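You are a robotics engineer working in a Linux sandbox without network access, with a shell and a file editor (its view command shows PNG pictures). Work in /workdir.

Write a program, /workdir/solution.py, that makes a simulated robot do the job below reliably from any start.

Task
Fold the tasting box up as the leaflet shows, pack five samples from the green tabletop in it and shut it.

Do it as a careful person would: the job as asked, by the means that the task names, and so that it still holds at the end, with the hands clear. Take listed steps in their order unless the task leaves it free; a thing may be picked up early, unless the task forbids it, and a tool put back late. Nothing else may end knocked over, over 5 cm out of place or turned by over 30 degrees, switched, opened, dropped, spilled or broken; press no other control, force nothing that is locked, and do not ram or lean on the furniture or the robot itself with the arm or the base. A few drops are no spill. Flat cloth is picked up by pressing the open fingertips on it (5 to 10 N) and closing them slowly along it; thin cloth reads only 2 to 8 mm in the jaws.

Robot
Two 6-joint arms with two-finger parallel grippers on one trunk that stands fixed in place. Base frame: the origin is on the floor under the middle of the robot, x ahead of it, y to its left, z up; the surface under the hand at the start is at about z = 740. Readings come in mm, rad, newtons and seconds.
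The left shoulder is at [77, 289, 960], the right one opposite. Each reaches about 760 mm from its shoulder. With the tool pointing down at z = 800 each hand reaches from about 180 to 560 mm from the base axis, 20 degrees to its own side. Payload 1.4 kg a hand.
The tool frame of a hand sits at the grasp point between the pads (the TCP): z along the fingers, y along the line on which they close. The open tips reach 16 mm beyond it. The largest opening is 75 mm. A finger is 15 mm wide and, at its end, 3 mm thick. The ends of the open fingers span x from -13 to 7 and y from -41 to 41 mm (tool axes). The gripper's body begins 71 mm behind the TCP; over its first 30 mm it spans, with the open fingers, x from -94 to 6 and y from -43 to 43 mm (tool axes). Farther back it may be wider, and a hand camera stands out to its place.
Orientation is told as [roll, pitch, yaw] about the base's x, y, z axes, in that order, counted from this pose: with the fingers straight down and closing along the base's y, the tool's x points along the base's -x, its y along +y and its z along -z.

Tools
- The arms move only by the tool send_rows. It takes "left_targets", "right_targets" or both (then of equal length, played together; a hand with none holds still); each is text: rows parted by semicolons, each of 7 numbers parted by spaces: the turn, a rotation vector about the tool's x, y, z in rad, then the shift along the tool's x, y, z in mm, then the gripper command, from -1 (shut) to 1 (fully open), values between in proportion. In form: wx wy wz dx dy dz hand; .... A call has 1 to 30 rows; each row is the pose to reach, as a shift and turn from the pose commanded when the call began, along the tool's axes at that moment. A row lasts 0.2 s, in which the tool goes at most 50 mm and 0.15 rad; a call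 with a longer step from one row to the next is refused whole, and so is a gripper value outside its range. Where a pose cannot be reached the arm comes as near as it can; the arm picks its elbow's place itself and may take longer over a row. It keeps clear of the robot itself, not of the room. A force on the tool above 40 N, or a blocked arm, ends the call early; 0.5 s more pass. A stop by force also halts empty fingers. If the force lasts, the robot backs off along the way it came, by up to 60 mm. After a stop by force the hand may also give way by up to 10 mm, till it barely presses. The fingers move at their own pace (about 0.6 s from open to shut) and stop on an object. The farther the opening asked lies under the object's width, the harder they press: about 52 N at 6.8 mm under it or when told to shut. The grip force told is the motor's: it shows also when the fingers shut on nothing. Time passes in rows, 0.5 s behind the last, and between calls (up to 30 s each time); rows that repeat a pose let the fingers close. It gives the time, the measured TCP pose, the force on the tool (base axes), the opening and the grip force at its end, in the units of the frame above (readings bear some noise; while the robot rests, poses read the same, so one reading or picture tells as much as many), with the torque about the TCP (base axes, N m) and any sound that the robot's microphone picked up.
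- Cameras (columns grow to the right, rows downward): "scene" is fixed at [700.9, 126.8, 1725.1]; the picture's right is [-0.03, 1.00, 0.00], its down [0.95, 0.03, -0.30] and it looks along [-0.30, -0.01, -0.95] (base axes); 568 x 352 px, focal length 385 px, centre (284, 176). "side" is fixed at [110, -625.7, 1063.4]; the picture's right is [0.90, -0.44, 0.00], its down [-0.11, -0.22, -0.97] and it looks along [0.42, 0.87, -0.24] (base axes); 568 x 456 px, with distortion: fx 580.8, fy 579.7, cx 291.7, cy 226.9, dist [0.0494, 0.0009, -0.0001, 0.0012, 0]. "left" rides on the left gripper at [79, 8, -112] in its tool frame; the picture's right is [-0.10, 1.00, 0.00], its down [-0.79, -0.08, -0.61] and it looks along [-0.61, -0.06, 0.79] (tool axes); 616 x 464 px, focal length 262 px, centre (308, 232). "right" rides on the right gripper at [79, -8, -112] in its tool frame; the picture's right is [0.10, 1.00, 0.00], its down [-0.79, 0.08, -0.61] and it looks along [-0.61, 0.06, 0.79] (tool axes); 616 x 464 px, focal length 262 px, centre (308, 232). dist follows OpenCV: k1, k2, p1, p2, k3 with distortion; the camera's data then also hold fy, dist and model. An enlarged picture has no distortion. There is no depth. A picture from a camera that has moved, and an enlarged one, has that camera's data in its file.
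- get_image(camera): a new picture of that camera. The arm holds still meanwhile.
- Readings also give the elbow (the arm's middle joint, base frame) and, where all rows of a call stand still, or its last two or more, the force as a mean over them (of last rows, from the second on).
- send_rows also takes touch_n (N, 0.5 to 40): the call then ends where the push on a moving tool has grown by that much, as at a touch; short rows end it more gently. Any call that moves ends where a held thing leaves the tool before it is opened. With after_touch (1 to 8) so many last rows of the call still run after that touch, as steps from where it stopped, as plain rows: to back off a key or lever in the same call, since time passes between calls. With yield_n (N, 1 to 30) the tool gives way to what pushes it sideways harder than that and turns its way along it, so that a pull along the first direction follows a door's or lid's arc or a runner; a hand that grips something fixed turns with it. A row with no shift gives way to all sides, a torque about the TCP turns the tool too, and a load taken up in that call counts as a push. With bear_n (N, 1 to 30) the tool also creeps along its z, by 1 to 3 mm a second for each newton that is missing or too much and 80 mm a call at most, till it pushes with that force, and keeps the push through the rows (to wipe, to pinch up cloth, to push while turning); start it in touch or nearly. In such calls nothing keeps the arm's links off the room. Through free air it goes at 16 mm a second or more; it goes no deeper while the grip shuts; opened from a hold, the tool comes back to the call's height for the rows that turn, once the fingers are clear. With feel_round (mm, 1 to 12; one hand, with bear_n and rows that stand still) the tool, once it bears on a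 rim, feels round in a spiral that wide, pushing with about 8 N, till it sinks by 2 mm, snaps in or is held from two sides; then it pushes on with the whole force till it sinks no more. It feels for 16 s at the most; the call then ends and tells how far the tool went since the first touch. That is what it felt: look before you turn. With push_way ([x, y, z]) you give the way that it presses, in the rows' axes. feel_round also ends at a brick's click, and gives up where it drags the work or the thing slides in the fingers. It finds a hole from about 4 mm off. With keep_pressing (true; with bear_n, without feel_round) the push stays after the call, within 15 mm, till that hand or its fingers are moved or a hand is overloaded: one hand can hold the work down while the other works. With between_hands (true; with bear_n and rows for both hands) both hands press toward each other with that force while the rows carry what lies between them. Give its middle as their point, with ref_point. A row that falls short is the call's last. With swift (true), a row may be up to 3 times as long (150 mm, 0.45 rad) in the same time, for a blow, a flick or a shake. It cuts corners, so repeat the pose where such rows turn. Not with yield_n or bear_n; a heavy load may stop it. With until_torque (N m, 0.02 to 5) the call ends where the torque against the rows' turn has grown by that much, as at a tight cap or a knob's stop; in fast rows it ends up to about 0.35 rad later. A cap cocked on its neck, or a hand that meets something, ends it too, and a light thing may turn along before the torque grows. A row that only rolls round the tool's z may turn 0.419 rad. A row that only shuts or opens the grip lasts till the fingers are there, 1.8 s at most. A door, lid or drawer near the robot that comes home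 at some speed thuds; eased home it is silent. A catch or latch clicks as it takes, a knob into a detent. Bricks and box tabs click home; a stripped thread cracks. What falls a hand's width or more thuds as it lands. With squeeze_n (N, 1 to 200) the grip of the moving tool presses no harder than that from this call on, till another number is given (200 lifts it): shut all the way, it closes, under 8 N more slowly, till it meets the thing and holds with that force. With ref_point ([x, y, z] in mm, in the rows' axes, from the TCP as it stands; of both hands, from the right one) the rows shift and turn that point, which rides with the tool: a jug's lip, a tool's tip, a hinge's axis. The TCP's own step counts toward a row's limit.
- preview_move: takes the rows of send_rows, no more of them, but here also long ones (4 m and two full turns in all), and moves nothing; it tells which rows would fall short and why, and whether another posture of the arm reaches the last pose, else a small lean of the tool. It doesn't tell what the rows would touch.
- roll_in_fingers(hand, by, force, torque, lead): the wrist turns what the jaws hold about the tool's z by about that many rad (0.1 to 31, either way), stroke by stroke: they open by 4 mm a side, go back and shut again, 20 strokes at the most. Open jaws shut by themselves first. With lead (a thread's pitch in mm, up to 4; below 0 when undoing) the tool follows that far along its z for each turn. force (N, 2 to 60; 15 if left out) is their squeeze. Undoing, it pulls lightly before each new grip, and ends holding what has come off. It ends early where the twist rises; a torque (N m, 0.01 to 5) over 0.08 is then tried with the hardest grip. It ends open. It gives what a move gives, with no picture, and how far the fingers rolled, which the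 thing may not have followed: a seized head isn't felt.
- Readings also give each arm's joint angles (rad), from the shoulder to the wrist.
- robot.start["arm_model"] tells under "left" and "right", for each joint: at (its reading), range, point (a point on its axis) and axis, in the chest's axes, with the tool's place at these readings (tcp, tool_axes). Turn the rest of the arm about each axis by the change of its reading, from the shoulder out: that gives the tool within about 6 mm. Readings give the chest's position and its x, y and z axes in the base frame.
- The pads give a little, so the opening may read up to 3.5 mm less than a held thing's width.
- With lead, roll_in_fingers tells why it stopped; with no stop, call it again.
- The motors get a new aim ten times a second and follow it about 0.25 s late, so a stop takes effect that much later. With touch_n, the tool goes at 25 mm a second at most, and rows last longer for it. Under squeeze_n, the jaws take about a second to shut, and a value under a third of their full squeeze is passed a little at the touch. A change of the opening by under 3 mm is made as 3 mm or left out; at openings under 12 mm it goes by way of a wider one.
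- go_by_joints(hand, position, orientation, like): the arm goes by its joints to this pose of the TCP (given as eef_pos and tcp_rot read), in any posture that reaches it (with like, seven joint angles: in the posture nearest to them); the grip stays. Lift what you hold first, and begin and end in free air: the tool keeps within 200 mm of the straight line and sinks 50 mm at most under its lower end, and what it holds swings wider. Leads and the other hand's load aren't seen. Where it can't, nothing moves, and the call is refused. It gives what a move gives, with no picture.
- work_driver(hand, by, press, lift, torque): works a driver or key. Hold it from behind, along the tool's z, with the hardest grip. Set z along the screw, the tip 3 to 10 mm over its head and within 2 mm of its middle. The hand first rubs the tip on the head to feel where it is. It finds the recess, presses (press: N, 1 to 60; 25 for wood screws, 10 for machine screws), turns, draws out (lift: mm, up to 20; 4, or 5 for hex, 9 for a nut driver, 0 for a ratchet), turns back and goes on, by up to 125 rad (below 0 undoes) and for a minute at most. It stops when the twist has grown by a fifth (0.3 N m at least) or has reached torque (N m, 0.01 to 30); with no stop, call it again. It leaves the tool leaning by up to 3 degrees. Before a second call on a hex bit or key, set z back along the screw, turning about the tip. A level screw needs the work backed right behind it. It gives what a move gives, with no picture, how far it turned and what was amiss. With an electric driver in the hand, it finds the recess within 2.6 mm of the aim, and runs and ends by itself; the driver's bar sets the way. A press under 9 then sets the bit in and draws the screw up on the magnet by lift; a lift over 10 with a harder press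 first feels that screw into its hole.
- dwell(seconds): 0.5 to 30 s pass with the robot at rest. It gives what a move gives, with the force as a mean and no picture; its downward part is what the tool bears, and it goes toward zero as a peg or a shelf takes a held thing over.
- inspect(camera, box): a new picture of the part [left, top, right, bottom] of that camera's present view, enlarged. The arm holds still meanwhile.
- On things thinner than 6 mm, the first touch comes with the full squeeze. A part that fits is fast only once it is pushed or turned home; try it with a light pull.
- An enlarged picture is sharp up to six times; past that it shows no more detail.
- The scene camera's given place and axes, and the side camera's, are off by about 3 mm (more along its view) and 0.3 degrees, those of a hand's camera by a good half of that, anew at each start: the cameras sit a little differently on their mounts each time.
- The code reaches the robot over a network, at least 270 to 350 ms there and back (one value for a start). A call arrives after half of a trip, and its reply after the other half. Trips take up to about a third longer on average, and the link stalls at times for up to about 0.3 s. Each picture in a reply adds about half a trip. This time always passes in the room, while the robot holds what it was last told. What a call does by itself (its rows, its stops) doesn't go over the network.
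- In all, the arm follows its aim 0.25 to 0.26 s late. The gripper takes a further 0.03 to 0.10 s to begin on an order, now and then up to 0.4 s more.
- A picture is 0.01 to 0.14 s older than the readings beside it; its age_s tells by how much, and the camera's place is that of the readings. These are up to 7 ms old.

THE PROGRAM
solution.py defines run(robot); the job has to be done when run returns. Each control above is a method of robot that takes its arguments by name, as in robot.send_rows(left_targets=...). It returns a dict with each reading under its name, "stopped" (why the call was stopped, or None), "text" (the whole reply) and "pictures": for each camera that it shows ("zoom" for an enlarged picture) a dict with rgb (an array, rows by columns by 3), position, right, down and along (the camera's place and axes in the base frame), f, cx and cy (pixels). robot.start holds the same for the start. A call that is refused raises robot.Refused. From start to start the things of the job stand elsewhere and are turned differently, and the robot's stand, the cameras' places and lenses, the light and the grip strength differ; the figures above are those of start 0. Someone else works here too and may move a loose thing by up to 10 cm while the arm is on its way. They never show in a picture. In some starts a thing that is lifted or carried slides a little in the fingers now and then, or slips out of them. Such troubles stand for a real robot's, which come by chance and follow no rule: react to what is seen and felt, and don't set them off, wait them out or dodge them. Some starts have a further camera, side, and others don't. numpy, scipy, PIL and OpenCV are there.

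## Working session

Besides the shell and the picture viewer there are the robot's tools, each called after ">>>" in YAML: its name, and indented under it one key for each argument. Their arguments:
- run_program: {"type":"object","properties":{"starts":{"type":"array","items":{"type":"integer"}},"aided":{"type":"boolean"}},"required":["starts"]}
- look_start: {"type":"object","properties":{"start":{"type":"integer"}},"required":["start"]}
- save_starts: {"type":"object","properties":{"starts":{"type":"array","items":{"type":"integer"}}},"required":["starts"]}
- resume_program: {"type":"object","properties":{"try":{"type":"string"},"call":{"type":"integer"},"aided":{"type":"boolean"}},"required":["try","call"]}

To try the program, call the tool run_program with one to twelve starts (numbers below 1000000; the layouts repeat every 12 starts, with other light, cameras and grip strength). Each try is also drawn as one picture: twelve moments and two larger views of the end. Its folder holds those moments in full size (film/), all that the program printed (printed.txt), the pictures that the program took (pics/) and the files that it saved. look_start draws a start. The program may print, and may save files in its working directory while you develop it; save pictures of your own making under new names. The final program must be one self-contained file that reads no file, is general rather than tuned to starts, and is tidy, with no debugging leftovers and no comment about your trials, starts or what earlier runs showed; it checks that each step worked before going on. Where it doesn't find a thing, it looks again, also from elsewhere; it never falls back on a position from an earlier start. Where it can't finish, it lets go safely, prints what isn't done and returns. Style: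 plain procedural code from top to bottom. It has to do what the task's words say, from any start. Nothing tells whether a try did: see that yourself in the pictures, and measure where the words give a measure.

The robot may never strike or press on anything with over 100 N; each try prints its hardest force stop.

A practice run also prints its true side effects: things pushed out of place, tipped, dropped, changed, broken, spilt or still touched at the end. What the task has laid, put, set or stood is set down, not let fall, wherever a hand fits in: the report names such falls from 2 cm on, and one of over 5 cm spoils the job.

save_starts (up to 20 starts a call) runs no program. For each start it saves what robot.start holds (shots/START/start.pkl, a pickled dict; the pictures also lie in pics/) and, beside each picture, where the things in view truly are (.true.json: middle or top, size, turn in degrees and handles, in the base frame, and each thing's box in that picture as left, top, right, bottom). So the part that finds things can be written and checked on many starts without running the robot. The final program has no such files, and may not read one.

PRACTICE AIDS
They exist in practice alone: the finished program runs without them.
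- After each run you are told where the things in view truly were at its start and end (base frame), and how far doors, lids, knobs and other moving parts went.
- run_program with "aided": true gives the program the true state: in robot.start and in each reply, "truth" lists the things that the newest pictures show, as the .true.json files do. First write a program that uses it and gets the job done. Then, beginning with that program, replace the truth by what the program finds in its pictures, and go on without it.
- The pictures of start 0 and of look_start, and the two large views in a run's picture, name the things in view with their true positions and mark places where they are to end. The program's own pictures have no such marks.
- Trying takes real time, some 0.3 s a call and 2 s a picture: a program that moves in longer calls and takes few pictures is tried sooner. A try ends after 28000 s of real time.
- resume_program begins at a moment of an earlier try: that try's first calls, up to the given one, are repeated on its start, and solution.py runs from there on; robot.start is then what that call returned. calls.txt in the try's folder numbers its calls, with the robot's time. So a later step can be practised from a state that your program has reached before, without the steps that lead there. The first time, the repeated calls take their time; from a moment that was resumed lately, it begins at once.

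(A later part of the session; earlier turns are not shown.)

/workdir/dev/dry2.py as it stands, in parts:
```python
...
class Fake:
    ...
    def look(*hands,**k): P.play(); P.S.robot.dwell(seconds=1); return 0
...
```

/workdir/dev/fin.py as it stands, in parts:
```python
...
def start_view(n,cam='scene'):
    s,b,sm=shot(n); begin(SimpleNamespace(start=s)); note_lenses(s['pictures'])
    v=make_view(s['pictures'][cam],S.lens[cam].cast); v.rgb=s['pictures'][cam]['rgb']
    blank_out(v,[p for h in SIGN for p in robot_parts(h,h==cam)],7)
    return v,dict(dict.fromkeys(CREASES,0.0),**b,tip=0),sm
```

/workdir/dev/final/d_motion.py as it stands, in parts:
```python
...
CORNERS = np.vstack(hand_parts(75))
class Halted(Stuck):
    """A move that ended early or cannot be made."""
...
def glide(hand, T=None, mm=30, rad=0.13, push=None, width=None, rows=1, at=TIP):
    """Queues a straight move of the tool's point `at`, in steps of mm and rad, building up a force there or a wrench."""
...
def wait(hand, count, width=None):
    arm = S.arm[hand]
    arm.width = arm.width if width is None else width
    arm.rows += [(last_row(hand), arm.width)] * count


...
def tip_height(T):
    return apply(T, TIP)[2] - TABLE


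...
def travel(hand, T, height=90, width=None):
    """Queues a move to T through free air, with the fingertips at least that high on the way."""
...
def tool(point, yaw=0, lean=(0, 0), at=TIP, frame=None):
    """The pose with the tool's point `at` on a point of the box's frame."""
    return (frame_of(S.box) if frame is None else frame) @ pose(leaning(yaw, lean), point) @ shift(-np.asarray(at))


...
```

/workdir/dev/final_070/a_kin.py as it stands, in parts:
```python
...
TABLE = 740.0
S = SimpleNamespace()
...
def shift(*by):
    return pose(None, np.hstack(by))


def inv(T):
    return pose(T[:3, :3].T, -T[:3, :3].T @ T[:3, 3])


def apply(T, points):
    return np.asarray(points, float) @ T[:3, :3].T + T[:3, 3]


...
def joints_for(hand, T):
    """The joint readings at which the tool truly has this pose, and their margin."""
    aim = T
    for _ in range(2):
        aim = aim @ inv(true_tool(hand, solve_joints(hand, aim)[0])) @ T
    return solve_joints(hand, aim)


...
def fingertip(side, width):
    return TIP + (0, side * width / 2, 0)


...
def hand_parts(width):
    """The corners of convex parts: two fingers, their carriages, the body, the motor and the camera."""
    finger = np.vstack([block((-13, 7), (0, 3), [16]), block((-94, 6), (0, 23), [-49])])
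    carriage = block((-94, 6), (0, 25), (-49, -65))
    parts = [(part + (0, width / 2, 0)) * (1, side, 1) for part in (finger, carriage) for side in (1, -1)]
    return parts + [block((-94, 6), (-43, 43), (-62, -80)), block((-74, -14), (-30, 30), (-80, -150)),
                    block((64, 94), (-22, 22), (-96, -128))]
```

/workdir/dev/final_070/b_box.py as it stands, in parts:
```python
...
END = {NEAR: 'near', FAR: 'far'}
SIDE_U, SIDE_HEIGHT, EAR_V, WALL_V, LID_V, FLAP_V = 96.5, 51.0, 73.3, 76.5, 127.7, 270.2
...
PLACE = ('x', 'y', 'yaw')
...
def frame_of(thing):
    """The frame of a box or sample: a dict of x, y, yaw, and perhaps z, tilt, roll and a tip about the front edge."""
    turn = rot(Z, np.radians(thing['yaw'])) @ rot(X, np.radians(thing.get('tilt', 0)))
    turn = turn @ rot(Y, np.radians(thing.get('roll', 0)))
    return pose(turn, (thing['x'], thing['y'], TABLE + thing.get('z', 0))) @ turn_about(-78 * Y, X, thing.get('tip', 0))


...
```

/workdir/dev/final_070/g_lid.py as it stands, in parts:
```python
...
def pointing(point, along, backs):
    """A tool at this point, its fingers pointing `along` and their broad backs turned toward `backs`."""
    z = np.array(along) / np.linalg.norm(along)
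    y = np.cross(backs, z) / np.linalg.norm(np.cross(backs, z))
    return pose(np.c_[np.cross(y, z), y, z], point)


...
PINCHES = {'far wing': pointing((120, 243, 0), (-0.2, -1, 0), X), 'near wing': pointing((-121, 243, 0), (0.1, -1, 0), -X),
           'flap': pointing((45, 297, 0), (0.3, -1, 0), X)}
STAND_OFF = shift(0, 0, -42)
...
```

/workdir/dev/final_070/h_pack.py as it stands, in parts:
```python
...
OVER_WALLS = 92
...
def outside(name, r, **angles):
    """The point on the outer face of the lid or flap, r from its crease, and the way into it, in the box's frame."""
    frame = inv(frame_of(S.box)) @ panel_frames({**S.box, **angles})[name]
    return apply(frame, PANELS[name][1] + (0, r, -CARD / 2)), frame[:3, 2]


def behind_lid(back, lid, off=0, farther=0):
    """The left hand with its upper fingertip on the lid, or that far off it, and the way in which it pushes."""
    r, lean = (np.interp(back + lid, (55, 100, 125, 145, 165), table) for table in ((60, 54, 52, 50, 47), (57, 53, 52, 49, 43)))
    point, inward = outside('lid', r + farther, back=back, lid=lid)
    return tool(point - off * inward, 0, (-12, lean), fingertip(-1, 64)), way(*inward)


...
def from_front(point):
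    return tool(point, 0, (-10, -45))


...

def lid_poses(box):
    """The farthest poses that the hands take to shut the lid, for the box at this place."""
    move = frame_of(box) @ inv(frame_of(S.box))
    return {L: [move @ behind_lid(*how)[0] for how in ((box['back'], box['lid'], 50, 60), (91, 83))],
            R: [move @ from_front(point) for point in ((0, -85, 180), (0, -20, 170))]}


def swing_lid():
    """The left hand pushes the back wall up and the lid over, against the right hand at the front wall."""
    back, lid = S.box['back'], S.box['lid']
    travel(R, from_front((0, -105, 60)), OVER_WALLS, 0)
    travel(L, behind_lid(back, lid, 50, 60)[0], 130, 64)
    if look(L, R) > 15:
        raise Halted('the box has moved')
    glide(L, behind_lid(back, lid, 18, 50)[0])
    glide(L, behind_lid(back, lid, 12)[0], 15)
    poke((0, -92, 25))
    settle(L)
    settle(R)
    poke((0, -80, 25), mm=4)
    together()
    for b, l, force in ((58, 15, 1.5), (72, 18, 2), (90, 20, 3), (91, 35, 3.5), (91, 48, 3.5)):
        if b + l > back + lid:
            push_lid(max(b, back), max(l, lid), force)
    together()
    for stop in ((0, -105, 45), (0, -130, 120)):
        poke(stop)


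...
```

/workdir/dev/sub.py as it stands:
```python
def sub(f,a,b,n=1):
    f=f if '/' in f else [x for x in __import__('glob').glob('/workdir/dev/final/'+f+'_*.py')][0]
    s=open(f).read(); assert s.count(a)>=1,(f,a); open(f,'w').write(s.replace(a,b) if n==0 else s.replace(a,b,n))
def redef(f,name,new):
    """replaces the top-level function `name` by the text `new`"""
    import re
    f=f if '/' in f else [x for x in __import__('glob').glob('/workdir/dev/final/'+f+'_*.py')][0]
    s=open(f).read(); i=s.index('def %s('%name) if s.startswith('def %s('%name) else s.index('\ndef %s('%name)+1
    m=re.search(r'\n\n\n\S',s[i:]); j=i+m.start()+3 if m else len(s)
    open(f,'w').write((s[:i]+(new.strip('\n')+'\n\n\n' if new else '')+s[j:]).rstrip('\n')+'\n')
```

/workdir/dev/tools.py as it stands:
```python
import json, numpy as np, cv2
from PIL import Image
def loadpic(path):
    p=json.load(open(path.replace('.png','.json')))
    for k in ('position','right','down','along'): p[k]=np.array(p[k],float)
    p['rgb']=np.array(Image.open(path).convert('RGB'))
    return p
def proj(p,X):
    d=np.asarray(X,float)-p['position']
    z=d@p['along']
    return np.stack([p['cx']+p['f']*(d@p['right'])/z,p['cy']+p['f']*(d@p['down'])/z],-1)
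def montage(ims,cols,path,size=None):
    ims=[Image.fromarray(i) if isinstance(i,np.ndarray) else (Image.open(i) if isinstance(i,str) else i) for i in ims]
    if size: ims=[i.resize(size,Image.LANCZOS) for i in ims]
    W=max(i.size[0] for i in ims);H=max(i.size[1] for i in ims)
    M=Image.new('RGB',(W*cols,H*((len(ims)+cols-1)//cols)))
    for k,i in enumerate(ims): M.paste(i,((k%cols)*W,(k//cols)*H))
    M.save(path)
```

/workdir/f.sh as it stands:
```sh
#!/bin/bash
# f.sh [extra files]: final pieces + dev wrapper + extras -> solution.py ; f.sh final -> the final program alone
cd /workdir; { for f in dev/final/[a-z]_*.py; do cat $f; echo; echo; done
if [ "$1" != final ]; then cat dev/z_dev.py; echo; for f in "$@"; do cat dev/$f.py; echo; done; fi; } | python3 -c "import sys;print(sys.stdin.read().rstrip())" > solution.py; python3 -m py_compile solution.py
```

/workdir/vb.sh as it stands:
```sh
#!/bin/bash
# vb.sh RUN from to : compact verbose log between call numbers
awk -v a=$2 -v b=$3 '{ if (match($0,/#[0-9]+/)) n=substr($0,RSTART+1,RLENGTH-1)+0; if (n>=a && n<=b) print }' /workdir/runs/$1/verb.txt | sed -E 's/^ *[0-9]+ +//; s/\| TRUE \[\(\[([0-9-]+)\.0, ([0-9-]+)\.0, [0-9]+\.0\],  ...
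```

```bash
cd /workdir && cp -r dev/final dev/final_074 && cat dev/sub.py && sed -n 120,182p dev/final/a_kin.py && cat > dev/t_sc.py <<'EOF'
exec(open('/workdir/dev/fin.py').read())
v,b,sm=start_view(0)
for place in ((420,80,0),(425,105,0),(415,60,0),(440,80,0)):
  for back,lid in ((5,0),(15,-5),(27,-5),(38,-5)):
    S.box={**b,**dict(zip(PLACE,place)),'back':back,'lid':lid,'flap':50}
    _,v_,z=outside('lid',FLAP_V-LID_V)[0]
    out=[]
    for lean in (57,50):
      for dv in (30,-25):
        T=tool((0,v_+dv,max(8,z-55)),0,(-12,lean))
        out.append((round(joints_for(L,T)[1],2),round(joints_for(L,shift(0,0,110)@T)[1],2),int(apply(T,CORNERS)[:,2].min()-TABLE)))
    print(place,back,lid,int(v_),int(z),out, round(joints_for(L,behind_lid(42,0,0,62)[0])[1],2), apply(inv(frame_of(S.box))@behind_lid(back,lid,12)[0],fingertip(1,64)))
EOF
python3 dev/t_sc.py
```

```text
def sub(f,a,b,n=1):
    f=f if '/' in f else [x for x in __import__('glob').glob('/workdir/dev/final/'+f+'_*.py')][0]
    s=open(f).read(); assert s.count(a)>=1,(f,a); open(f,'w').write(s.replace(a,b) if n==0 else s.replace(a,b,n))
def redef(f,name,new):
    """replaces the top-level function `name` by the text `new`"""
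    import re
    f=f if '/' in f else [x for x in __import__('glob').glob('/workdir/dev/final/'+f+'_*.py')][0]
    s=open(f).read(); i=s.index('def %s('%name) if s.startswith('def %s('%name) else s.index('\ndef %s('%name)+1
    m=re.search(r'\n\n\n\S',s[i:]); j=i+m.start()+3 if m else len(s)
    open(f,'w').write((s[:i]+(new.strip('\n')+'\n\n\n' if new else '')+s[j:]).rstrip('\n')+'\n')
    s = SIGN[hand]
    wrist = T[:3, 3] - 166.3 * T[:3, 2] - 44 * T[:3, 0] - arm_base(hand)
    bearing = np.arctan2(wrist[1], wrist[0])
    turn = rot(Z, -bearing) @ T[:3, :3]
    swing = np.arcsin(np.clip(turn[1, 2], -1, 1))
    pitch = (np.arctan2(-turn[2, 2], turn[0, 2]) + np.pi / 2) % (2 * np.pi) - np.pi / 2
    x = rot(Z, -swing) @ rot(Y, -pitch) @ turn[:, 0]
    out, up = np.hypot(*wrist[:2]) - 20 - 74 * np.cos(pitch), wrist[2] + 74 * np.sin(pitch)
    upper, fore, span = 264.0, np.hypot(245, 60), np.hypot(out, up)
    bend = np.arccos(np.clip((span ** 2 - upper ** 2 - fore ** 2) / (2 * upper * fore), -1, 1))
    shoulder = np.arctan2(out, up) - np.arctan2(fore * np.sin(bend), upper + fore * np.cos(bend))
    elbow = bend + np.arctan2(60, 245)
    q = np.array([-s * bearing, shoulder, elbow, pitch - shoulder - elbow + np.pi / 2, np.pi / 2 + s * swing,
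                  -s * np.arctan2(x[1], -x[2])])
    return q, min((q - JOINT_LOW).min(), (JOINT_HIGH - q).min(), (upper + fore - span) / 100)


# What sets the true hand apart from its reading, in mrad and mm: joint offsets, sag per N m of weight,
# backlash, the place of the arm's base, and the camera's place on its mount.
USUAL_ERRORS = np.r_[np.zeros(6), 0, 1, 1, 8, 17, 0, -3.7, -1.2, -0.8, -0.8, -0.8, -0.5, 0, -19, 0, 0, 0, -3, np.zeros(6)]
ERROR_SPREAD = np.r_[8, 10, 10, 30, 30, 30, 0.01, 1, 1, 5, 10, 0.01, [1] * 6, 8, 10, 8, 12, 10, 6, [3] * 3, [1.7] * 3]


def true_tool(hand, q, drag=0, errors=None):
    """Where the tool truly is at these joint readings; drag (-1 to 1) is the way each motor last pulled."""
    e = S.arm[hand].errors if errors is None else errors
    T = chain(hand, q + (e[:6] + e[6:12] * weight_torques(hand, q) + e[12:18] * drag) / 1000)[0]
    return shift(arm_base(hand)) @ from_vector(np.r_[e[18:21] / 1000, e[21:24]]) @ shift(-arm_base(hand)) @ T


def joints_for(hand, T):
    """The joint readings at which the tool truly has this pose, and their margin."""
    aim = T
    for _ in range(2):
        aim = aim @ inv(true_tool(hand, solve_joints(hand, aim)[0])) @ T
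    return solve_joints(hand, aim)


def read_pose(reply, hand):
    turn = Rotation.from_euler('xyz', reply[hand + '_tcp_rot']).as_matrix() @ DOWN
    return pose(turn, reply[hand + '_eef_pos'])


# ---------------------------------------------------------------- the hands' shape, in the tool's frame

TIP = np.array([-3.0, 0, 16])


def fingertip(side, width):
    return TIP + (0, side * width / 2, 0)


def block(xs, ys, zs):
    return np.array([(x, y, z) for x in xs for y in ys for z in zs], float)


def hand_parts(width):
    """The corners of convex parts: two fingers, their carriages, the body, the motor and the camera."""
    finger = np.vstack([block((-13, 7), (0, 3), [16]), block((-94, 6), (0, 23), [-49])])
    carriage = block((-94, 6), (0, 25), (-49, -65))
    parts = [(part + (0, width / 2, 0)) * (1, side, 1) for part in (finger, carriage) for side in (1, -1)]
    return parts + [block((-94, 6), (-43, 43), (-62, -80)), block((-74, -14), (-30, 30), (-80, -150)),
                    block((64, 94), (-22, 22), (-96, -128))]
(420, 80, 0) 5 0 269 16 [(np.float64(0.28), np.float64(0.03), -27), (np.float64(0.56), np.float64(0.28), -27), (np.float64(0.47), np.float64(0.18), -24), (np.float64(0.66), np.float64(0.41), -24)] 0.46 [  6.11 223.42 -55.51]
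(420, 80, 0) 15 -5 266 38 [(np.float64(0.3), np.float64(0.04), -27), (np.float64(0.57), np.float64(0.3), -27), (np.float64(0.48), np.float64(0.2), -24), (np.float64(0.66), np.float64(0.42), -24)] 0.46 [  6.11 222.35 -41.38]
(420, 80, 0) 27 -5 254 76 [(np.float64(0.33), np.float64(0.06), -13), (np.float64(0.56), np.float64(0.31), -13), (np.float64(0.5), np.float64(0.2), -10), (np.float64(0.65), np.float64(0.43), -10)] 0.46 [  6.11 217.77 -18.55]
(420, 80, 0) 38 -5 237 109 [(np.float64(0.34), np.float64(0.04), 18), (np.float64(0.54), np.float64(0.29), 18), (np.float64(0.5), np.float64(0.17), 21), (np.float64(0.65), np.float64(0.39), 21)] 0.46 [  6.11 209.48   1.12]
(425, 105, 0) 5 0 269 16 [(np.float64(0.14), np.float64(-0.1), -27), (np.float64(0.42), np.float64(0.16), -27), (np.float64(0.34), np.float64(0.07), -24), (np.float64(0.59), np.float64(0.3), -24)] 0.33 [  6.11 223.42 -55.51]
(425, 105, 0) 15 -5 266 38 [(np.float64(0.16), np.float64(-0.09), -27), (np.float64(0.44), np.float64(0.17), -27), (np.float64(0.36), np.float64(0.08), -24), (np.float64(0.61), np.float64(0.31), -24)] 0.33 [  6.11 222.35 -41.38]
(425, 105, 0) 27 -5 254 76 [(np.float64(0.19), np.float64(-0.07), -13), (np.float64(0.47), np.float64(0.19), -13), (np.float64(0.38), np.float64(0.09), -10), (np.float64(0.63), np.float64(0.32), -10)] 0.33 [  6.11 217.77 -18.55]
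(425, 105, 0) 38 -5 237 109 [(np.float64(0.21), np.float64(-0.08), 18), (np.float64(0.48), np.float64(0.17), 18), (np.float64(0.38), np.float64(0.06), 21), (np.float64(0.62), np.float64(0.28), 21)] 0.33 [  6.11 209.48   1.12]
(415, 60, 0) 5 0 269 16 [(np.float64(0.39), np.float64(0.13), -27), (np.float64(0.55), np.float64(0.38), -27), (np.float64(0.56), np.float64(0.27), -24), (np.float64(0.65), np.float64(0.5), -24)] 0.54 [  6.11 223.42 -55.51]
(415, 60, 0) 15 -5 266 38 [(np.float64(0.4), np.float64(0.14), -27), (np.float64(0.55), np.float64(0.4), -27), (np.float64(0.58), np.float64(0.29), -24), (np.float64(0.65), np.float64(0.51), -24)] 0.54 [  6.11 222.35 -41.38]
(415, 60, 0) 27 -5 254 76 [(np.float64(0.43), np.float64(0.16), -13), (np.float64(0.54), np.float64(0.41), -13), (np.float64(0.6), np.float64(0.29), -10), (np.float64(0.65), np.float64(0.51), -10)] 0.54 [  6.11 217.77 -18.55]
(415, 60, 0) 38 -5 237 109 [(np.float64(0.45), np.float64(0.13), 18), (np.float64(0.53), np.float64(0.39), 18), (np.float64(0.59), np.float64(0.25), 21), (np.float64(0.64), np.float64(0.48), 21)] 0.54 [  6.11 209.48   1.12]
(440, 80, 0) 5 0 269 16 [(np.float64(0.23), np.float64(-0.01), -27), (np.float64(0.52), np.float64(0.26), -27), (np.float64(0.43), np.float64(0.15), -24), (np.float64(0.66), np.float64(0.38), -24)] 0.43 [  6.11 223.42 -55.51]
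(440, 80, 0) 15 -5 266 38 [(np.float64(0.25), np.float64(0.0), -27), (np.float64(0.54), np.float64(0.27), -27), (np.float64(0.44), np.float64(0.16), -24), (np.float64(0.66), np.float64(0.4), -24)] 0.43 [  6.11 222.35 -41.38]
(440, 80, 0) 27 -5 254 76 [(np.float64(0.29), np.float64(0.02), -13), (np.float64(0.55), np.float64(0.29), -13), (np.float64(0.47), np.float64(0.17), -10), (np.float64(0.65), np.float64(0.4), -10)] 0.43 [  6.11 217.77 -18.55]
(440, 80, 0) 38 -5 237 109 [(np.float64(0.31), np.float64(0.01), 18), (np.float64(0.54), np.float64(0.27), 18), (np.float64(0.47), np.float64(0.14), 21), (np.float64(0.64), np.float64(0.37), 21)] 0.43 [  6.11 209.48   1.12]
```

```bash
cd /workdir && diff -rq dev/final dev/final_074; cat > dev/t_sc.py <<'EOF'
exec(open('/workdir/dev/fin.py').read())
v,b,sm=start_view(0); C=np.vstack(hand_parts(0))
for place in ((420,80,0),(425,105,0)):
  for back,lid in ((5,0),(15,-5),(27,-5),(38,-5)):
    S.box={**b,**dict(zip(PLACE,place)),'back':back,'lid':lid,'flap':50}
    _,v_,z=outside('lid',FLAP_V-LID_V)[0]
    out=[]
    for lean in ((-12,57),(-8,50)):
      for dv in (30,-25):
        T=tool((0,v_+dv,max(10,z-50)),0,lean)
        out.append('%.2f %.2f %d'%(joints_for(L,T)[1],joints_for(L,shift(0,0,130-tip_height(T))@T)[1],apply(T,C)[:,2].min()-TABLE))
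    print(place,back,lid,int(v_),int(z),out)
EOF
python3 dev/t_sc.py; W=200 ./vb.sh 074_start225 428 440;  W=200 ./vb.sh 074_start230 430 450 | grep -A12 shut_lid
```

```text
(420, 80, 0) 5 0 269 16 ['0.28 -0.01 5', '0.55 0.25 5', '0.36 0.06 6', '0.60 0.27 6']
(420, 80, 0) 15 -5 266 38 ['0.29 0.01 5', '0.56 0.26 5', '0.37 0.07 6', '0.61 0.28 6']
(420, 80, 0) 27 -5 254 76 ['0.32 0.06 22', '0.56 0.32 22', '0.39 0.11 23', '0.62 0.33 23']
(420, 80, 0) 38 -5 237 109 ['0.33 0.14 55', '0.54 0.40 55', '0.38 0.18 55', '0.61 0.40 55']
(425, 105, 0) 5 0 269 16 ['0.14 -0.14 5', '0.42 0.13 5', '0.24 -0.06 6', '0.48 0.17 6']
(425, 105, 0) 15 -5 266 38 ['0.15 -0.12 5', '0.43 0.14 5', '0.25 -0.05 6', '0.49 0.18 6']
(425, 105, 0) 27 -5 254 76 ['0.18 -0.06 22', '0.46 0.19 22', '0.27 0.00 23', '0.51 0.22 23']
(425, 105, 0) 38 -5 237 109 ['0.20 0.02 55', '0.47 0.28 55', '0.27 0.08 55', '0.50 0.29 55']
#428 settle r[-68 7 41] e[-6 5 -1] F[0 1 3] w24.9 N21 
#429 settle r[-54 -7 39] e[8 -9 -2] F[-4 -4 1] w24.9 N21 
#430 settle r[-62 2 42] e[0 0 1] F[-7 -8 0] w24.9 N21 
#431 holds_sample r[-62 3 14] e[0 1 1] F[2 0 3] w24.9 N21 
#432 pack_one r[-49 4 92] e[5 2 0] F[-1 1 -3] w30.5 N0 
==== #432 shut_lid
#433 come_to_rest l[4 272 25] e[1 2 28] F[-7 0 12] w63.8 N0 r[1 -105 59] e[1 0 -1] F[0 0 4] w0 N45 
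#436 look l r moved 0: front=90 top=83 inner=97 back=16 lid=-4 flap=51 ns=90 nfe=90 nbe=90 nw=92 fs=90 ffe=90 fbe=84 fw=92 x=427 y=80 yaw=-1 
#437 settle l[4 259 22] e[1 59 14] F[-4 25 13] w64.5 N1 r[1 -90 24] e[1 2 -1] F[-4 -2 4] w0 N45 
#438 send_rows STOP stopped in row 3 (left hand): FORCE
#439 let_go r[-1 -122 110] e[6 0 0] F[-2 1 -3] w22 N0 
#440 let_go l[-2 292 105] e[4 3 -5] F[0 -1 -2] w75 N0 
```

```bash
cd /workdir && cat > /tmp/e.py <<'EOF'
exec(open('/workdir/dev/sub.py').read())
sub('g',"pointing((45, 297, 0), (0.3, -1, 0), X)","pointing((45, 302, 0), (0.3, -1, 0), X)")
redef('h','lid_poses','''
def lid_is_low():
    return S.box['back'] + S.box['lid'] < 36


def under_lid(beyond):
    """The left hand's shut fingers lower than the lid's end, and that far beyond it."""
    _, v, z = outside('lid', FLAP_V - LID_V)[0]
    return tool((0, v + beyond, max(12, z - 50)), 0, (-12, 57))


def lid_poses(box):
    """The first and the farthest poses that the hands take to shut the lid, for the box at this place."""
    move = frame_of(box) @ inv(frame_of(S.box))
    first = under_lid(30) if lid_is_low() else behind_lid(box['back'], box['lid'], 50, 60)[0]
    return {L: [move @ first, move @ behind_lid(91, 83)[0]],
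            R: [move @ from_front(point) for point in ((0, -85, 180), (0, -20, 170))]}
''')
sub('h','''    """The left hand pushes the back wall up and the lid over, against the right hand at the front wall."""
    back, lid = S.box['back'], S.box['lid']
    travel(R, from_front((0, -105, 60)), OVER_WALLS, 0)
    travel(L, behind_lid(back, lid, 50, 60)[0], 130, 64)
    if look(L, R) > 15:
        raise Halted('the box has moved')
    glide(L, behind_lid(back, lid, 18, 50)[0])
''','''    """The left hand pushes the back wall up and the lid over, against the right hand at the front wall.

    A lid that is too low for the open hand to get behind it is first lifted by its end."""
    back, lid, low = S.box['back'], S.box['lid'], lid_is_low()
    travel(R, from_front((0, -105, 60)), OVER_WALLS, 0)
    travel(L, lid_poses(S.box)[L][0], 130, 0 if low else 64)
    if look(L, R) > 15:
        raise Halted('the box has moved')
    if low:
        back, lid = 44, 0
        glide(L, under_lid(-20), 12)
        glide(L, behind_lid(back, lid, 0, 62)[0], 10)
        wait(L, 3, 64)
    else:
        glide(L, behind_lid(back, lid, 18, 50)[0])
''')
EOF
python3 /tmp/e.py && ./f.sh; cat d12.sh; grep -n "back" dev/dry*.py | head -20
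```

```text
#!/bin/bash
# dry run on several starts (default all 12), two at a time
cd /workdir; a=(${@:-0 1 2 3 4 5 6 7 8 9 10 11}); h=$(( (${#a[@]}+1)/2 )); : > /tmp/d2
V=1 python3 dev/dry2.py ${a[@]:0:$h} > /tmp/d1 2>&1 &
[ ${#a[@]} -gt 1 ] && V=1 python3 dev/dry2.py ${a[@]:$h} > /tmp/d2 2>&1; wait
cat /tmp/d1 /tmp/d2 | grep -v "^ *[0-9]* *#\|====\|blank x\|samples \[\|table edge\|place.*fs=" | grep -v "~~~\|^$\|^  File\|^    " | cut -c1-300 | awk '!s[$0]++' | head -36
```

```bash
cd /workdir && cat dev/dry2.py | head -70; (time ./d12.sh 0 9 5 2) 2>&1 | tail -12; grep -c "reached END" /tmp/d1 /tmp/d2
```

```text
# dry run: perfect arms, pictures drawn from what the program expects. usage: dry2.py START [START..]
import sys,os,pickle,json,glob,importlib,numpy as np,cv2,time
sys.path.insert(0,'/workdir');sys.path.insert(0,'/workdir/dev');os.makedirs('/tmp/dry',exist_ok=True);os.chdir('/tmp/dry')
import solution as P, shape
from scipy.spatial.transform import Rotation as Rot
EDGE=[290,240,190,340,190,340,290,190,240,290,340,190];FOOT=[660,630,575,745,570,735,655,565,612,650,710,590]
P.DRY=True; P.USUAL_ERRORS[:]=0; P.FRICTION[:]=0; P.STIFFNESS[:]*=float(os.environ.get('K',1000))
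class Fake:
    class Refused(Exception): pass
    def __init__(s,n):
        s.start=pickle.load(open(f'/workdir/shots/{n}/start.pkl','rb'));s.T={h:P.read_pose(s.start,h) for h in P.SIGN};s.t=0;s.n=0;s.np=0;s.w={h:75 for h in P.SIGN};s.k=n%12
        tr=[x for f in glob.glob(f'/workdir/shots/{n}/pics/*.true.json') for x in (lambda j:j if isinstance(j,list) else j.get('things',j))(json.load(open(f)))]
        b=[x for x in tr if x['name']=='tasting box'][0]; s.box=dict(x=b['centre'][0],y=b['centre'][1],yaw=b['yaw'])
        s.samples=[dict(x=x,y=y,yaw=w+90) for x,y,w in sorted({(*x['centre'][:2],x['yaw']) for x in tr if x['name']=='sample'})]
        s.mount={h:P.inv(s.T[h])@P.camera_pose(s.start['pictures'][h]) for h in P.SIGN}; s.held=None; s.worst={}; s.sq=200
    def reply(s,**k):
        r=dict(s.start,pictures={});r['t']=s.t;s.n+=1
        for h in P.SIGN:
            r[h+'_gripper_width']=s.w[h] if s.w[h]>1 else 24.0 if h=='right' and s.held else 60.0 if h=='left' and s.sq==14 else 8.4 if h=='right' and P.STEP=='fold_front' else getattr(P,'W0',2.6); r[h+'_grasp_force']=20
            r[h+'_eef_pos']=s.T[h][:3,3].tolist();r[h+'_tcp_rot']=Rot.from_matrix(s.T[h][:3,:3]@P.DOWN).as_euler('xyz').tolist()
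        return {**r,**k}
    def note(s,what,v,lim):
        if v<lim:
            key=(getattr(P,'STEP','?'),what); s.worst[key]=min(s.worst.get(key,(999,0)),(round(v),s.n))
    def send_rows(s,**k):
        R={h:[np.array(x.split(),float) for x in k[h+'_targets'].split(';')] for h in P.SIGN if h+'_targets' in k}
        prev=dict(s.T); s.sq=k.get('squeeze_n',s.sq)
        for i in range(len(list(R.values())[0])):
            T={h:s.T[h]@P.from_vector(R[h][i]) if h in R else s.T[h] for h in P.SIGN}
            for h in R:
                s.w[h]=(R[h][i][6]+1)*37.5; D=P.inv(prev[h])@T[h]
                assert np.linalg.norm(D[:3,3])<=50 and np.linalg.norm(P.turn_vector(D))<=.15,'step'
                pts=P.apply(T[h],np.vstack(P.hand_parts(s.w[h])))
                s.note(h+' trunk',P.room_behind(T[h]),1); s.note(h+' joints',100*P.solve_joints(h,T[h])[1],0)
                s.note(h+' leaflet',(FOOT[s.k]+0.3*(pts[:,2]-740)-pts[:,0])[pts[:,1]>-60].min(initial=99),10)
                if h=='right':
                    tip=P.apply(T[h],P.TIP)
                    if 'pack' in P.STEP and s.w[h]<1 and s.sq==200 and not s.held:
                        for x in s.samples:
                            if tip[2]<768 and np.hypot(x['x']-tip[0],x['y']-tip[1])<15: x.update(x=tip[0],y=tip[1])
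                    elif s.held and s.w[h]>26: s.held.update(x=tip[0],y=tip[1]); s.held=None
                    elif s.held: s.held.update(x=tip[0],y=tip[1])
                    elif s.w[h]<1 and tip[2]<760 and 'pack' in P.STEP: s.held=next((x for x in s.samples if np.hypot(x['x']-tip[0],x['y']-tip[1])<25),None)
            prev=T
            if i%2==0 or i==len(R[h])-1:
                d,zb,zf=shape.clearance(T,s.w); s.note('hands',d,48 if 'wing' in P.STEP else 22); s.note('body height',min(zb.values()),12)
        s.T=T; s.t+=.2*len(R[h])+.85
        return s.reply(**({'heard':'click, click'} if k.get('squeeze_n')==24 else {}))
    def go_by_joints(s,hand,position,orientation,**k):
        s.T[hand]=P.pose(Rot.from_euler('xyz',orientation).as_matrix()@P.DOWN,position);return s.reply()
    def dwell(s,seconds): s.t+=seconds; return s.reply()
    def get_image(s,camera,box=None):
        p=dict(s.start['pictures'][camera]); H,W=p['rgb'].shape[:2]; s.np+=1; s.t+=.5
        if camera in P.SIGN:
            C=s.T[camera]@s.mount[camera]; p.update(position=C[:3,3],right=C[:3,0],down=C[:3,1],along=C[:3,2])
        if box:
            z=W/(box[2]-box[0]); p.update(f=p['f']*z,cx=(p['cx']-box[0])*z,cy=(p['cy']-box[1])*z)
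        v=P.SimpleNamespace(camera=P.camera_pose(p),f=p['f'],centre=np.array([p['cx'],p['cy']])-.5,card=np.zeros((H,W)))
        px=np.stack(np.meshgrid(np.arange(W),np.arange(H)),-1).reshape(-1,2); g=P.on_plane(v,px,0).reshape(H,W,3)
        I=np.zeros((H,W,3))+(150,105,85); I[(g[...,0]>EDGE[s.k])&(g[...,0]<900)&(g[...,1]<400)&(g[...,1]>-600)]=(130,165,130)
        I[(g[...,0]>FOOT[s.k])&(g[...,0]<900)&(g[...,1]<350)&(g[...,1]>-60)]=(220,220,220)
        def paint(sh,th,c):
            m=cv2.resize(P.silhouette(v,sh,th).astype(np.float32),(W,H),interpolation=cv2.INTER_AREA)[...,None]; I[:]=I*(1-m)+m*c
        for x in s.samples: paint(P.SAMPLE,x,(110,30,30))
        paint(P.BOX,getattr(P.S,'box',s.box),(195,165,120))
        for x in s.samples:
            if hasattr(P.S,'box') and P.distance(x,P.S.box)<90: paint(P.SAMPLE,x,(110,30,30))
        p['rgb']=(I*np.exp([P.S.lens[camera].cast[0],0,-P.S.lens[camera].cast[1]])).clip(0,255).astype(np.uint8)
        return s.reply(pictures={'zoom' if box else camera:p})
    def inspect(s,camera,box): return s.get_image(camera,box)
== start 9 time 720 calls 252 pics 10 cpu 24 {}
 106 place ns=80 x=395 y=160 yaw=0 room 81
reached END rs#4 tei#92 ff#128 rbw#145 fwaf#165 ps#199 sl#257 wall 28
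== start 5 time 776 calls 273 pics 11 cpu 28 {}
   5 place x=425 y=160 yaw=20 room 126
 677 drag way (75, array([-1. , -0.1]))
reached END rs#4 tei#87 ff#118 rbw#134 fwaf#154 ps#188 sl#236 wall 23
== start 2 time 721 calls 252 pics 10 cpu 23 {}

real	0m51.731s
user	1m39.435s
sys	0m1.301s
/tmp/d1:2
/tmp/d2:2
```

>>> resume_program:
  try: "074_start225"
  call: 432
  aided: true

```text
start 225: the program ran to its end; ended at 1238 s after 42 calls; force stops 0; side effects: none; picture: runs/075_start225/film.png
truly, at the start (base frame, mm): tasting box middle [452.0, 96.0, 741.0], turned 17.0 degrees; sample middle [503.0, -174.0, 751.0], turned -99.0 degrees; tasting box inside top [452.0, 98.0, 743.0], turned 17.0 degrees; sample middle [431.0, -176.0, 751.0], turned -74.0 degrees; sample middle [619.0, -237.0, 751.0], turned -87.0 degrees; sample middle [330.0, -149.0, 751.0], turned -96.0 degrees; sample middle [573.0, -230.0, 751.0], turned -91.0 degrees; tasting box left side middle [335.0, 61.0, 741.0], turned to -0.0 degrees (shut 90.0, open 0.0); tasting box left back ear middle [306.0, 158.0, 741.0], turned to 0.0 degrees (shut 90.0, open 0.0); tasting box left front ear middle [365.0, -37.0, 741.0], turned to -0.0 degrees (shut 90.0, open 0.0); tasting box back wall middle [422.0, 194.0, 741.0], turned to 0.0 degrees (shut 90.0, open 0.0); tasting box left lid wing middle [286.0, 257.0, 741.0], turned to 0.0 degrees (shut 90.0, open 0.0); tasting box front wall middle [482.0, -1.0, 741.0], turned to -0.0 degrees (shut 90.0, open 0.0); tasting box wall top middle [490.0, -29.0, 741.0], turned to 0.0 degrees (shut 90.0, open 0.0); tasting box inner wall middle [499.0, -56.0, 741.0], turned to 0.0 degrees (shut 90.0, open 0.0); salver middle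 [450.0, -398.0, 750.0], turned -90.0 degrees
truly, at the end (base frame, mm): tasting box middle [431.0, 77.0, 741.0], turned -1.0 degrees; sample middle [500.0, 77.0, 754.0], turned -89.0 degrees; tasting box inside top [432.0, 79.0, 743.0], turned -1.0 degrees; sample middle [474.0, 75.0, 754.0], turned -86.0 degrees; sample middle [441.0, 81.0, 754.0], turned -89.0 degrees; sample middle [411.0, 83.0, 754.0], turned -85.0 degrees; sample middle [376.0, 77.0, 754.0], turned -91.0 degrees; salver middle [450.0, -398.0, 750.0], turned -90.0 degrees; tasting box left back ear middle [365.0, 152.0, 767.0], turned to 89.4 degrees (shut 90.0, open 0.0); tasting box back wall middle [433.0, 155.0, 767.0], turned to 87.3 degrees (shut 90.0, open 0.0); tasting box left lid wing middle [339.0, 83.0, 777.0], turned to 87.8 degrees (shut 90.0, open 0.0); tasting box right back ear middle [501.0, 149.0, 767.0], turned to 89.4 degrees (shut 90.0, open 0.0); tasting box left side middle [335.0, 79.0, 767.0], turned to 89.5 degrees (shut 90.0, open 0.0)
truly, parts that move: tasting box left side turns from 90 (shut) to 0 (open) degrees: -0 at the start, -0 to 122.1 on the way, 89.5 at the end; tasting box left back ear turns from 90 (shut) to 0 (open) degrees: 0 at the start, -0.6 to 148.1 on the way, 89.4 at the end; tasting box left front ear turns from 90 (shut) to 0 (open) degrees: -0 at the start, -0 to 147.1 on the way, 89.6 at the end; tasting box back wall turns from 90 (shut) to 0 (open) degrees: 0 at the start, -2.2 to 90.6 on the way, 87.3 at the end; tasting box left lid wing turns from 90 (shut) to 0 (open) degrees: 0 at the start, 0 to 146.8 on the way, 87.8 at the end; tasting box front wall turns from 90 (shut) to 0 (open) degrees: -0 at the start, -1.6 to 90.5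 on the way, 89.5 at the end; tasting box wall top turns from 90 (shut) to 0 (open) degrees: 0 at the start, -0.1 to 98.5 on the way, 81 at the end; tasting box inner wall turns from 90 (shut) to 0 (open) degrees: 0 at the start, -0.2 to 111 on the way, 98.2 at the end
restored 074_start225 shut_lid
reached END sl#432 wall 192
```

```bash
cd /workdir && W=260 ./vb.sh 075_start225 432 480 | sed -E 's/(ns|fs|nfe|ffe|nbe|fbe|front|top|inner|fw|wt|iw)=[0-9]+ //g' | head -40
```

```text
==== #432 shut_lid
#433 come_to_rest l[0 282 25] e[0 -2 -3] F[0 0 3] w0 N45 r[1 -105 59] e[1 0 -1] F[1 0 2] w0 N45 |427,83,-1 lf=43 l=26 nlw=87 flw=88
#436 look l r moved 0: back=22 lid=2 flap=54 nw=93 x=427 y=80 yaw=-2 |427,83,-1 lf=43 l=26 nlw=87 flw=88
#437 settle l[2 185 39] e[-1 2 -3] F[-1 2 2] w63.5 N0 r[0 -90 24] e[0 2 -1] F[-5 -4 3] w0 N46 |427,83,-1 l=35 lf=43 bw=18 nlw=87
#438 settle l[2 184 39] e[-1 1 -3] F[4 5 -1] w63.5 N0 |427,83,-1 l=35 lf=43 bw=18 nlw=87
#439 settle l[3 184 40] e[0 0 -3] F[3 4 -4] w63.5 N0 |427,83,-1 l=35 bw=18 lf=43 nlw=87
#440 settle l[4 182 44] e[1 -1 2] F[5 4 -4] w63.5 N0 |427,83,-1 l=35 bw=20 lf=43 nlw=87
#441 settle r[1 -90 24] e[1 2 -1] F[-4 -3 3] w0 N46 |427,83,-1 l=35 bw=21 lf=43 nlw=87
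#443 settle l[1 49 82] e[-2 -10 20] F[3 5 10] w63 N0 r[1 -36 172] e[1 0 0] F[-7 -4 -1] w0 N45 |428,80,-1 l=56 lf=43 bw=90 nlw=88 flw=88 wt=81
#445 settle l[3 45 76] e[0 -8 36] F[0 7 18] w62.6 N0 r[-6 -87 62] e[-6 -2 -2] F[5 3 -3] w0 N45 |429,79,-1 lf=46 l=81 bw=91 ffe=90
#446 settle r[3 -83 67] e[3 2 3] F[-7 -2 2] w0 N45 |430,79,-1 lf=46 l=84 bw=90 ffe=90
#447 settle r[0 -84 63] e[0 1 -1] F[1 2 3] w0 N46 |430,79,-1 lf=45 l=85 bw=90 ffe=90
#449 come_to_rest l[-162 395 195] e[-5 0 0] F[1 1 -4] w74.5 N0 r[-1 -132 106] e[-1 -2 1] F[5 2 -1] w0 N46 |431,78,-1 lf=36 nlw=87
#450 look moved 5: back=52 lid=47 flap=88 nw=93 x=430 y=76 yaw=-2 |431,78,-1 lf=36 nlw=87
#451 come_to_rest r[-134 -564 196] e[-1 -5 1] F[2 -1 -3] w74.7 N0 |431,78,-1 nlw=87 l=51 lf=36 bw=52 flw=88 ns=90
#452 look moved 0: back=52 lid=52 flap=54 nw=93 x=430 y=76 yaw=-2 |431,78,-1 nlw=87 l=51 lf=36 bw=52 flw=88 ns=90
#453 come_to_rest l[0 151 136] e[-3 2 -4] F[1 1 2] w63.5 N0 r[-2 -104 59] e[-2 1 -1] F[0 0 4] w0 N46 |431,78,-1 l=51 lf=36 nlw=87 flw=88
#456 look l r moved 1: back=51 lid=53 flap=36 nw=94 x=430 y=74 yaw=-2 |431,78,-1 l=51 lf=36 nlw=87 flw=88
#457 settle l[1 126 71] e[-1 -1 -1] F[0 -1 2] w63.5 N0 r[-3 -94 21] e[-3 -2 -4] F[-5 -3 3] w0 N45 |431,78,-1 l=51 bw=52 fbe=86
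#458 settle r[-3 -94 21] e[-3 -2 -4] F[-5 -3 2] w0 N45 |431,78,-1 l=51 bw=52 fbe=86
#459 settle r[3 -92 26] e[3 0 1] F[-4 -3 1] w0 N45 |431,78,-1 l=51 bw=52 fbe=86
#460 settle r[0 -92 24] e[0 0 -1] F[4 0 -1] w0 N45 |431,78,-1 l=51 bw=52 fbe=86
#462 settle l[-5 57 52] e[-7 0 -8] F[5 3 -2] w63.6 N1 r[1 -32 184] e[1 1 4] F[-8 -4 -1] w0 N45 |431,77,-1 bw=89 l=63 lf=36 nlw=88 flw=88 fs=89
#463 settle r[0 -32 182] e[0 1 1] F[2 0 3] w0 N45 |431,77,-1 bw=89 l=63 lf=36 nlw=88 flw=88 fs=89
#465 settle l[-4 56 39] e[-7 3 -1] F[-2 5 10] w63.9 N2 r[1 -88 61] e[1 -3 -3] F[6 3 -3] w0 N45 |431,77,-1 bw=87 lf=93 l=82 fbe=89
#466 settle r[-2 -86 64] e[-2 -1 0] F[4 1 -4] w0 N46 |431,77,-1 bw=87 lf=93 l=82 fbe=89
#468 come_to_rest l[-165 402 194] e[-3 1 -1] F[1 0 -3] w74.5 N0 r[0 -131 106] e[0 -1 1] F[6 2 -2] w0 N46 |431,77,-1 lf=92 l=85 nlw=88 ns=90
#469 look moved 0: back=86 lid=87 flap=88 nw=94 x=430 y=75 yaw=-1 |431,77,-1 lf=92 l=85 nlw=88 ns=90
#470 settle r[0 -65 101] e[0 0 1] F[-9 -10 -1] w0 N45 |431,77,-1 lf=92 l=85 nlw=88 flw=88
#471 press_seam r[-2 -68 66] e[-2 -3 -6] F[5 4 2] w0 N45 |431,77,-1 lf=92 l=85 nlw=88 flw=88
#472 press_seam r[-3 -71 52] e[-3 -6 -2] F[-2 -3 8] w0 N45 |431,77,-1 lf=89 l=90 nlw=88 ns=90
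#473 come_to_rest r[-140 -560 196] e[-4 -2 1] F[5 -4 2] w75 N0 |431,77,-1 bw=87 nlw=88 ns=90
#474 look moved 0: back=87 lid=90 flap=88 nw=94 x=430 y=75 yaw=-1 |431,77,-1 bw=87 nlw=88 ns=90
```

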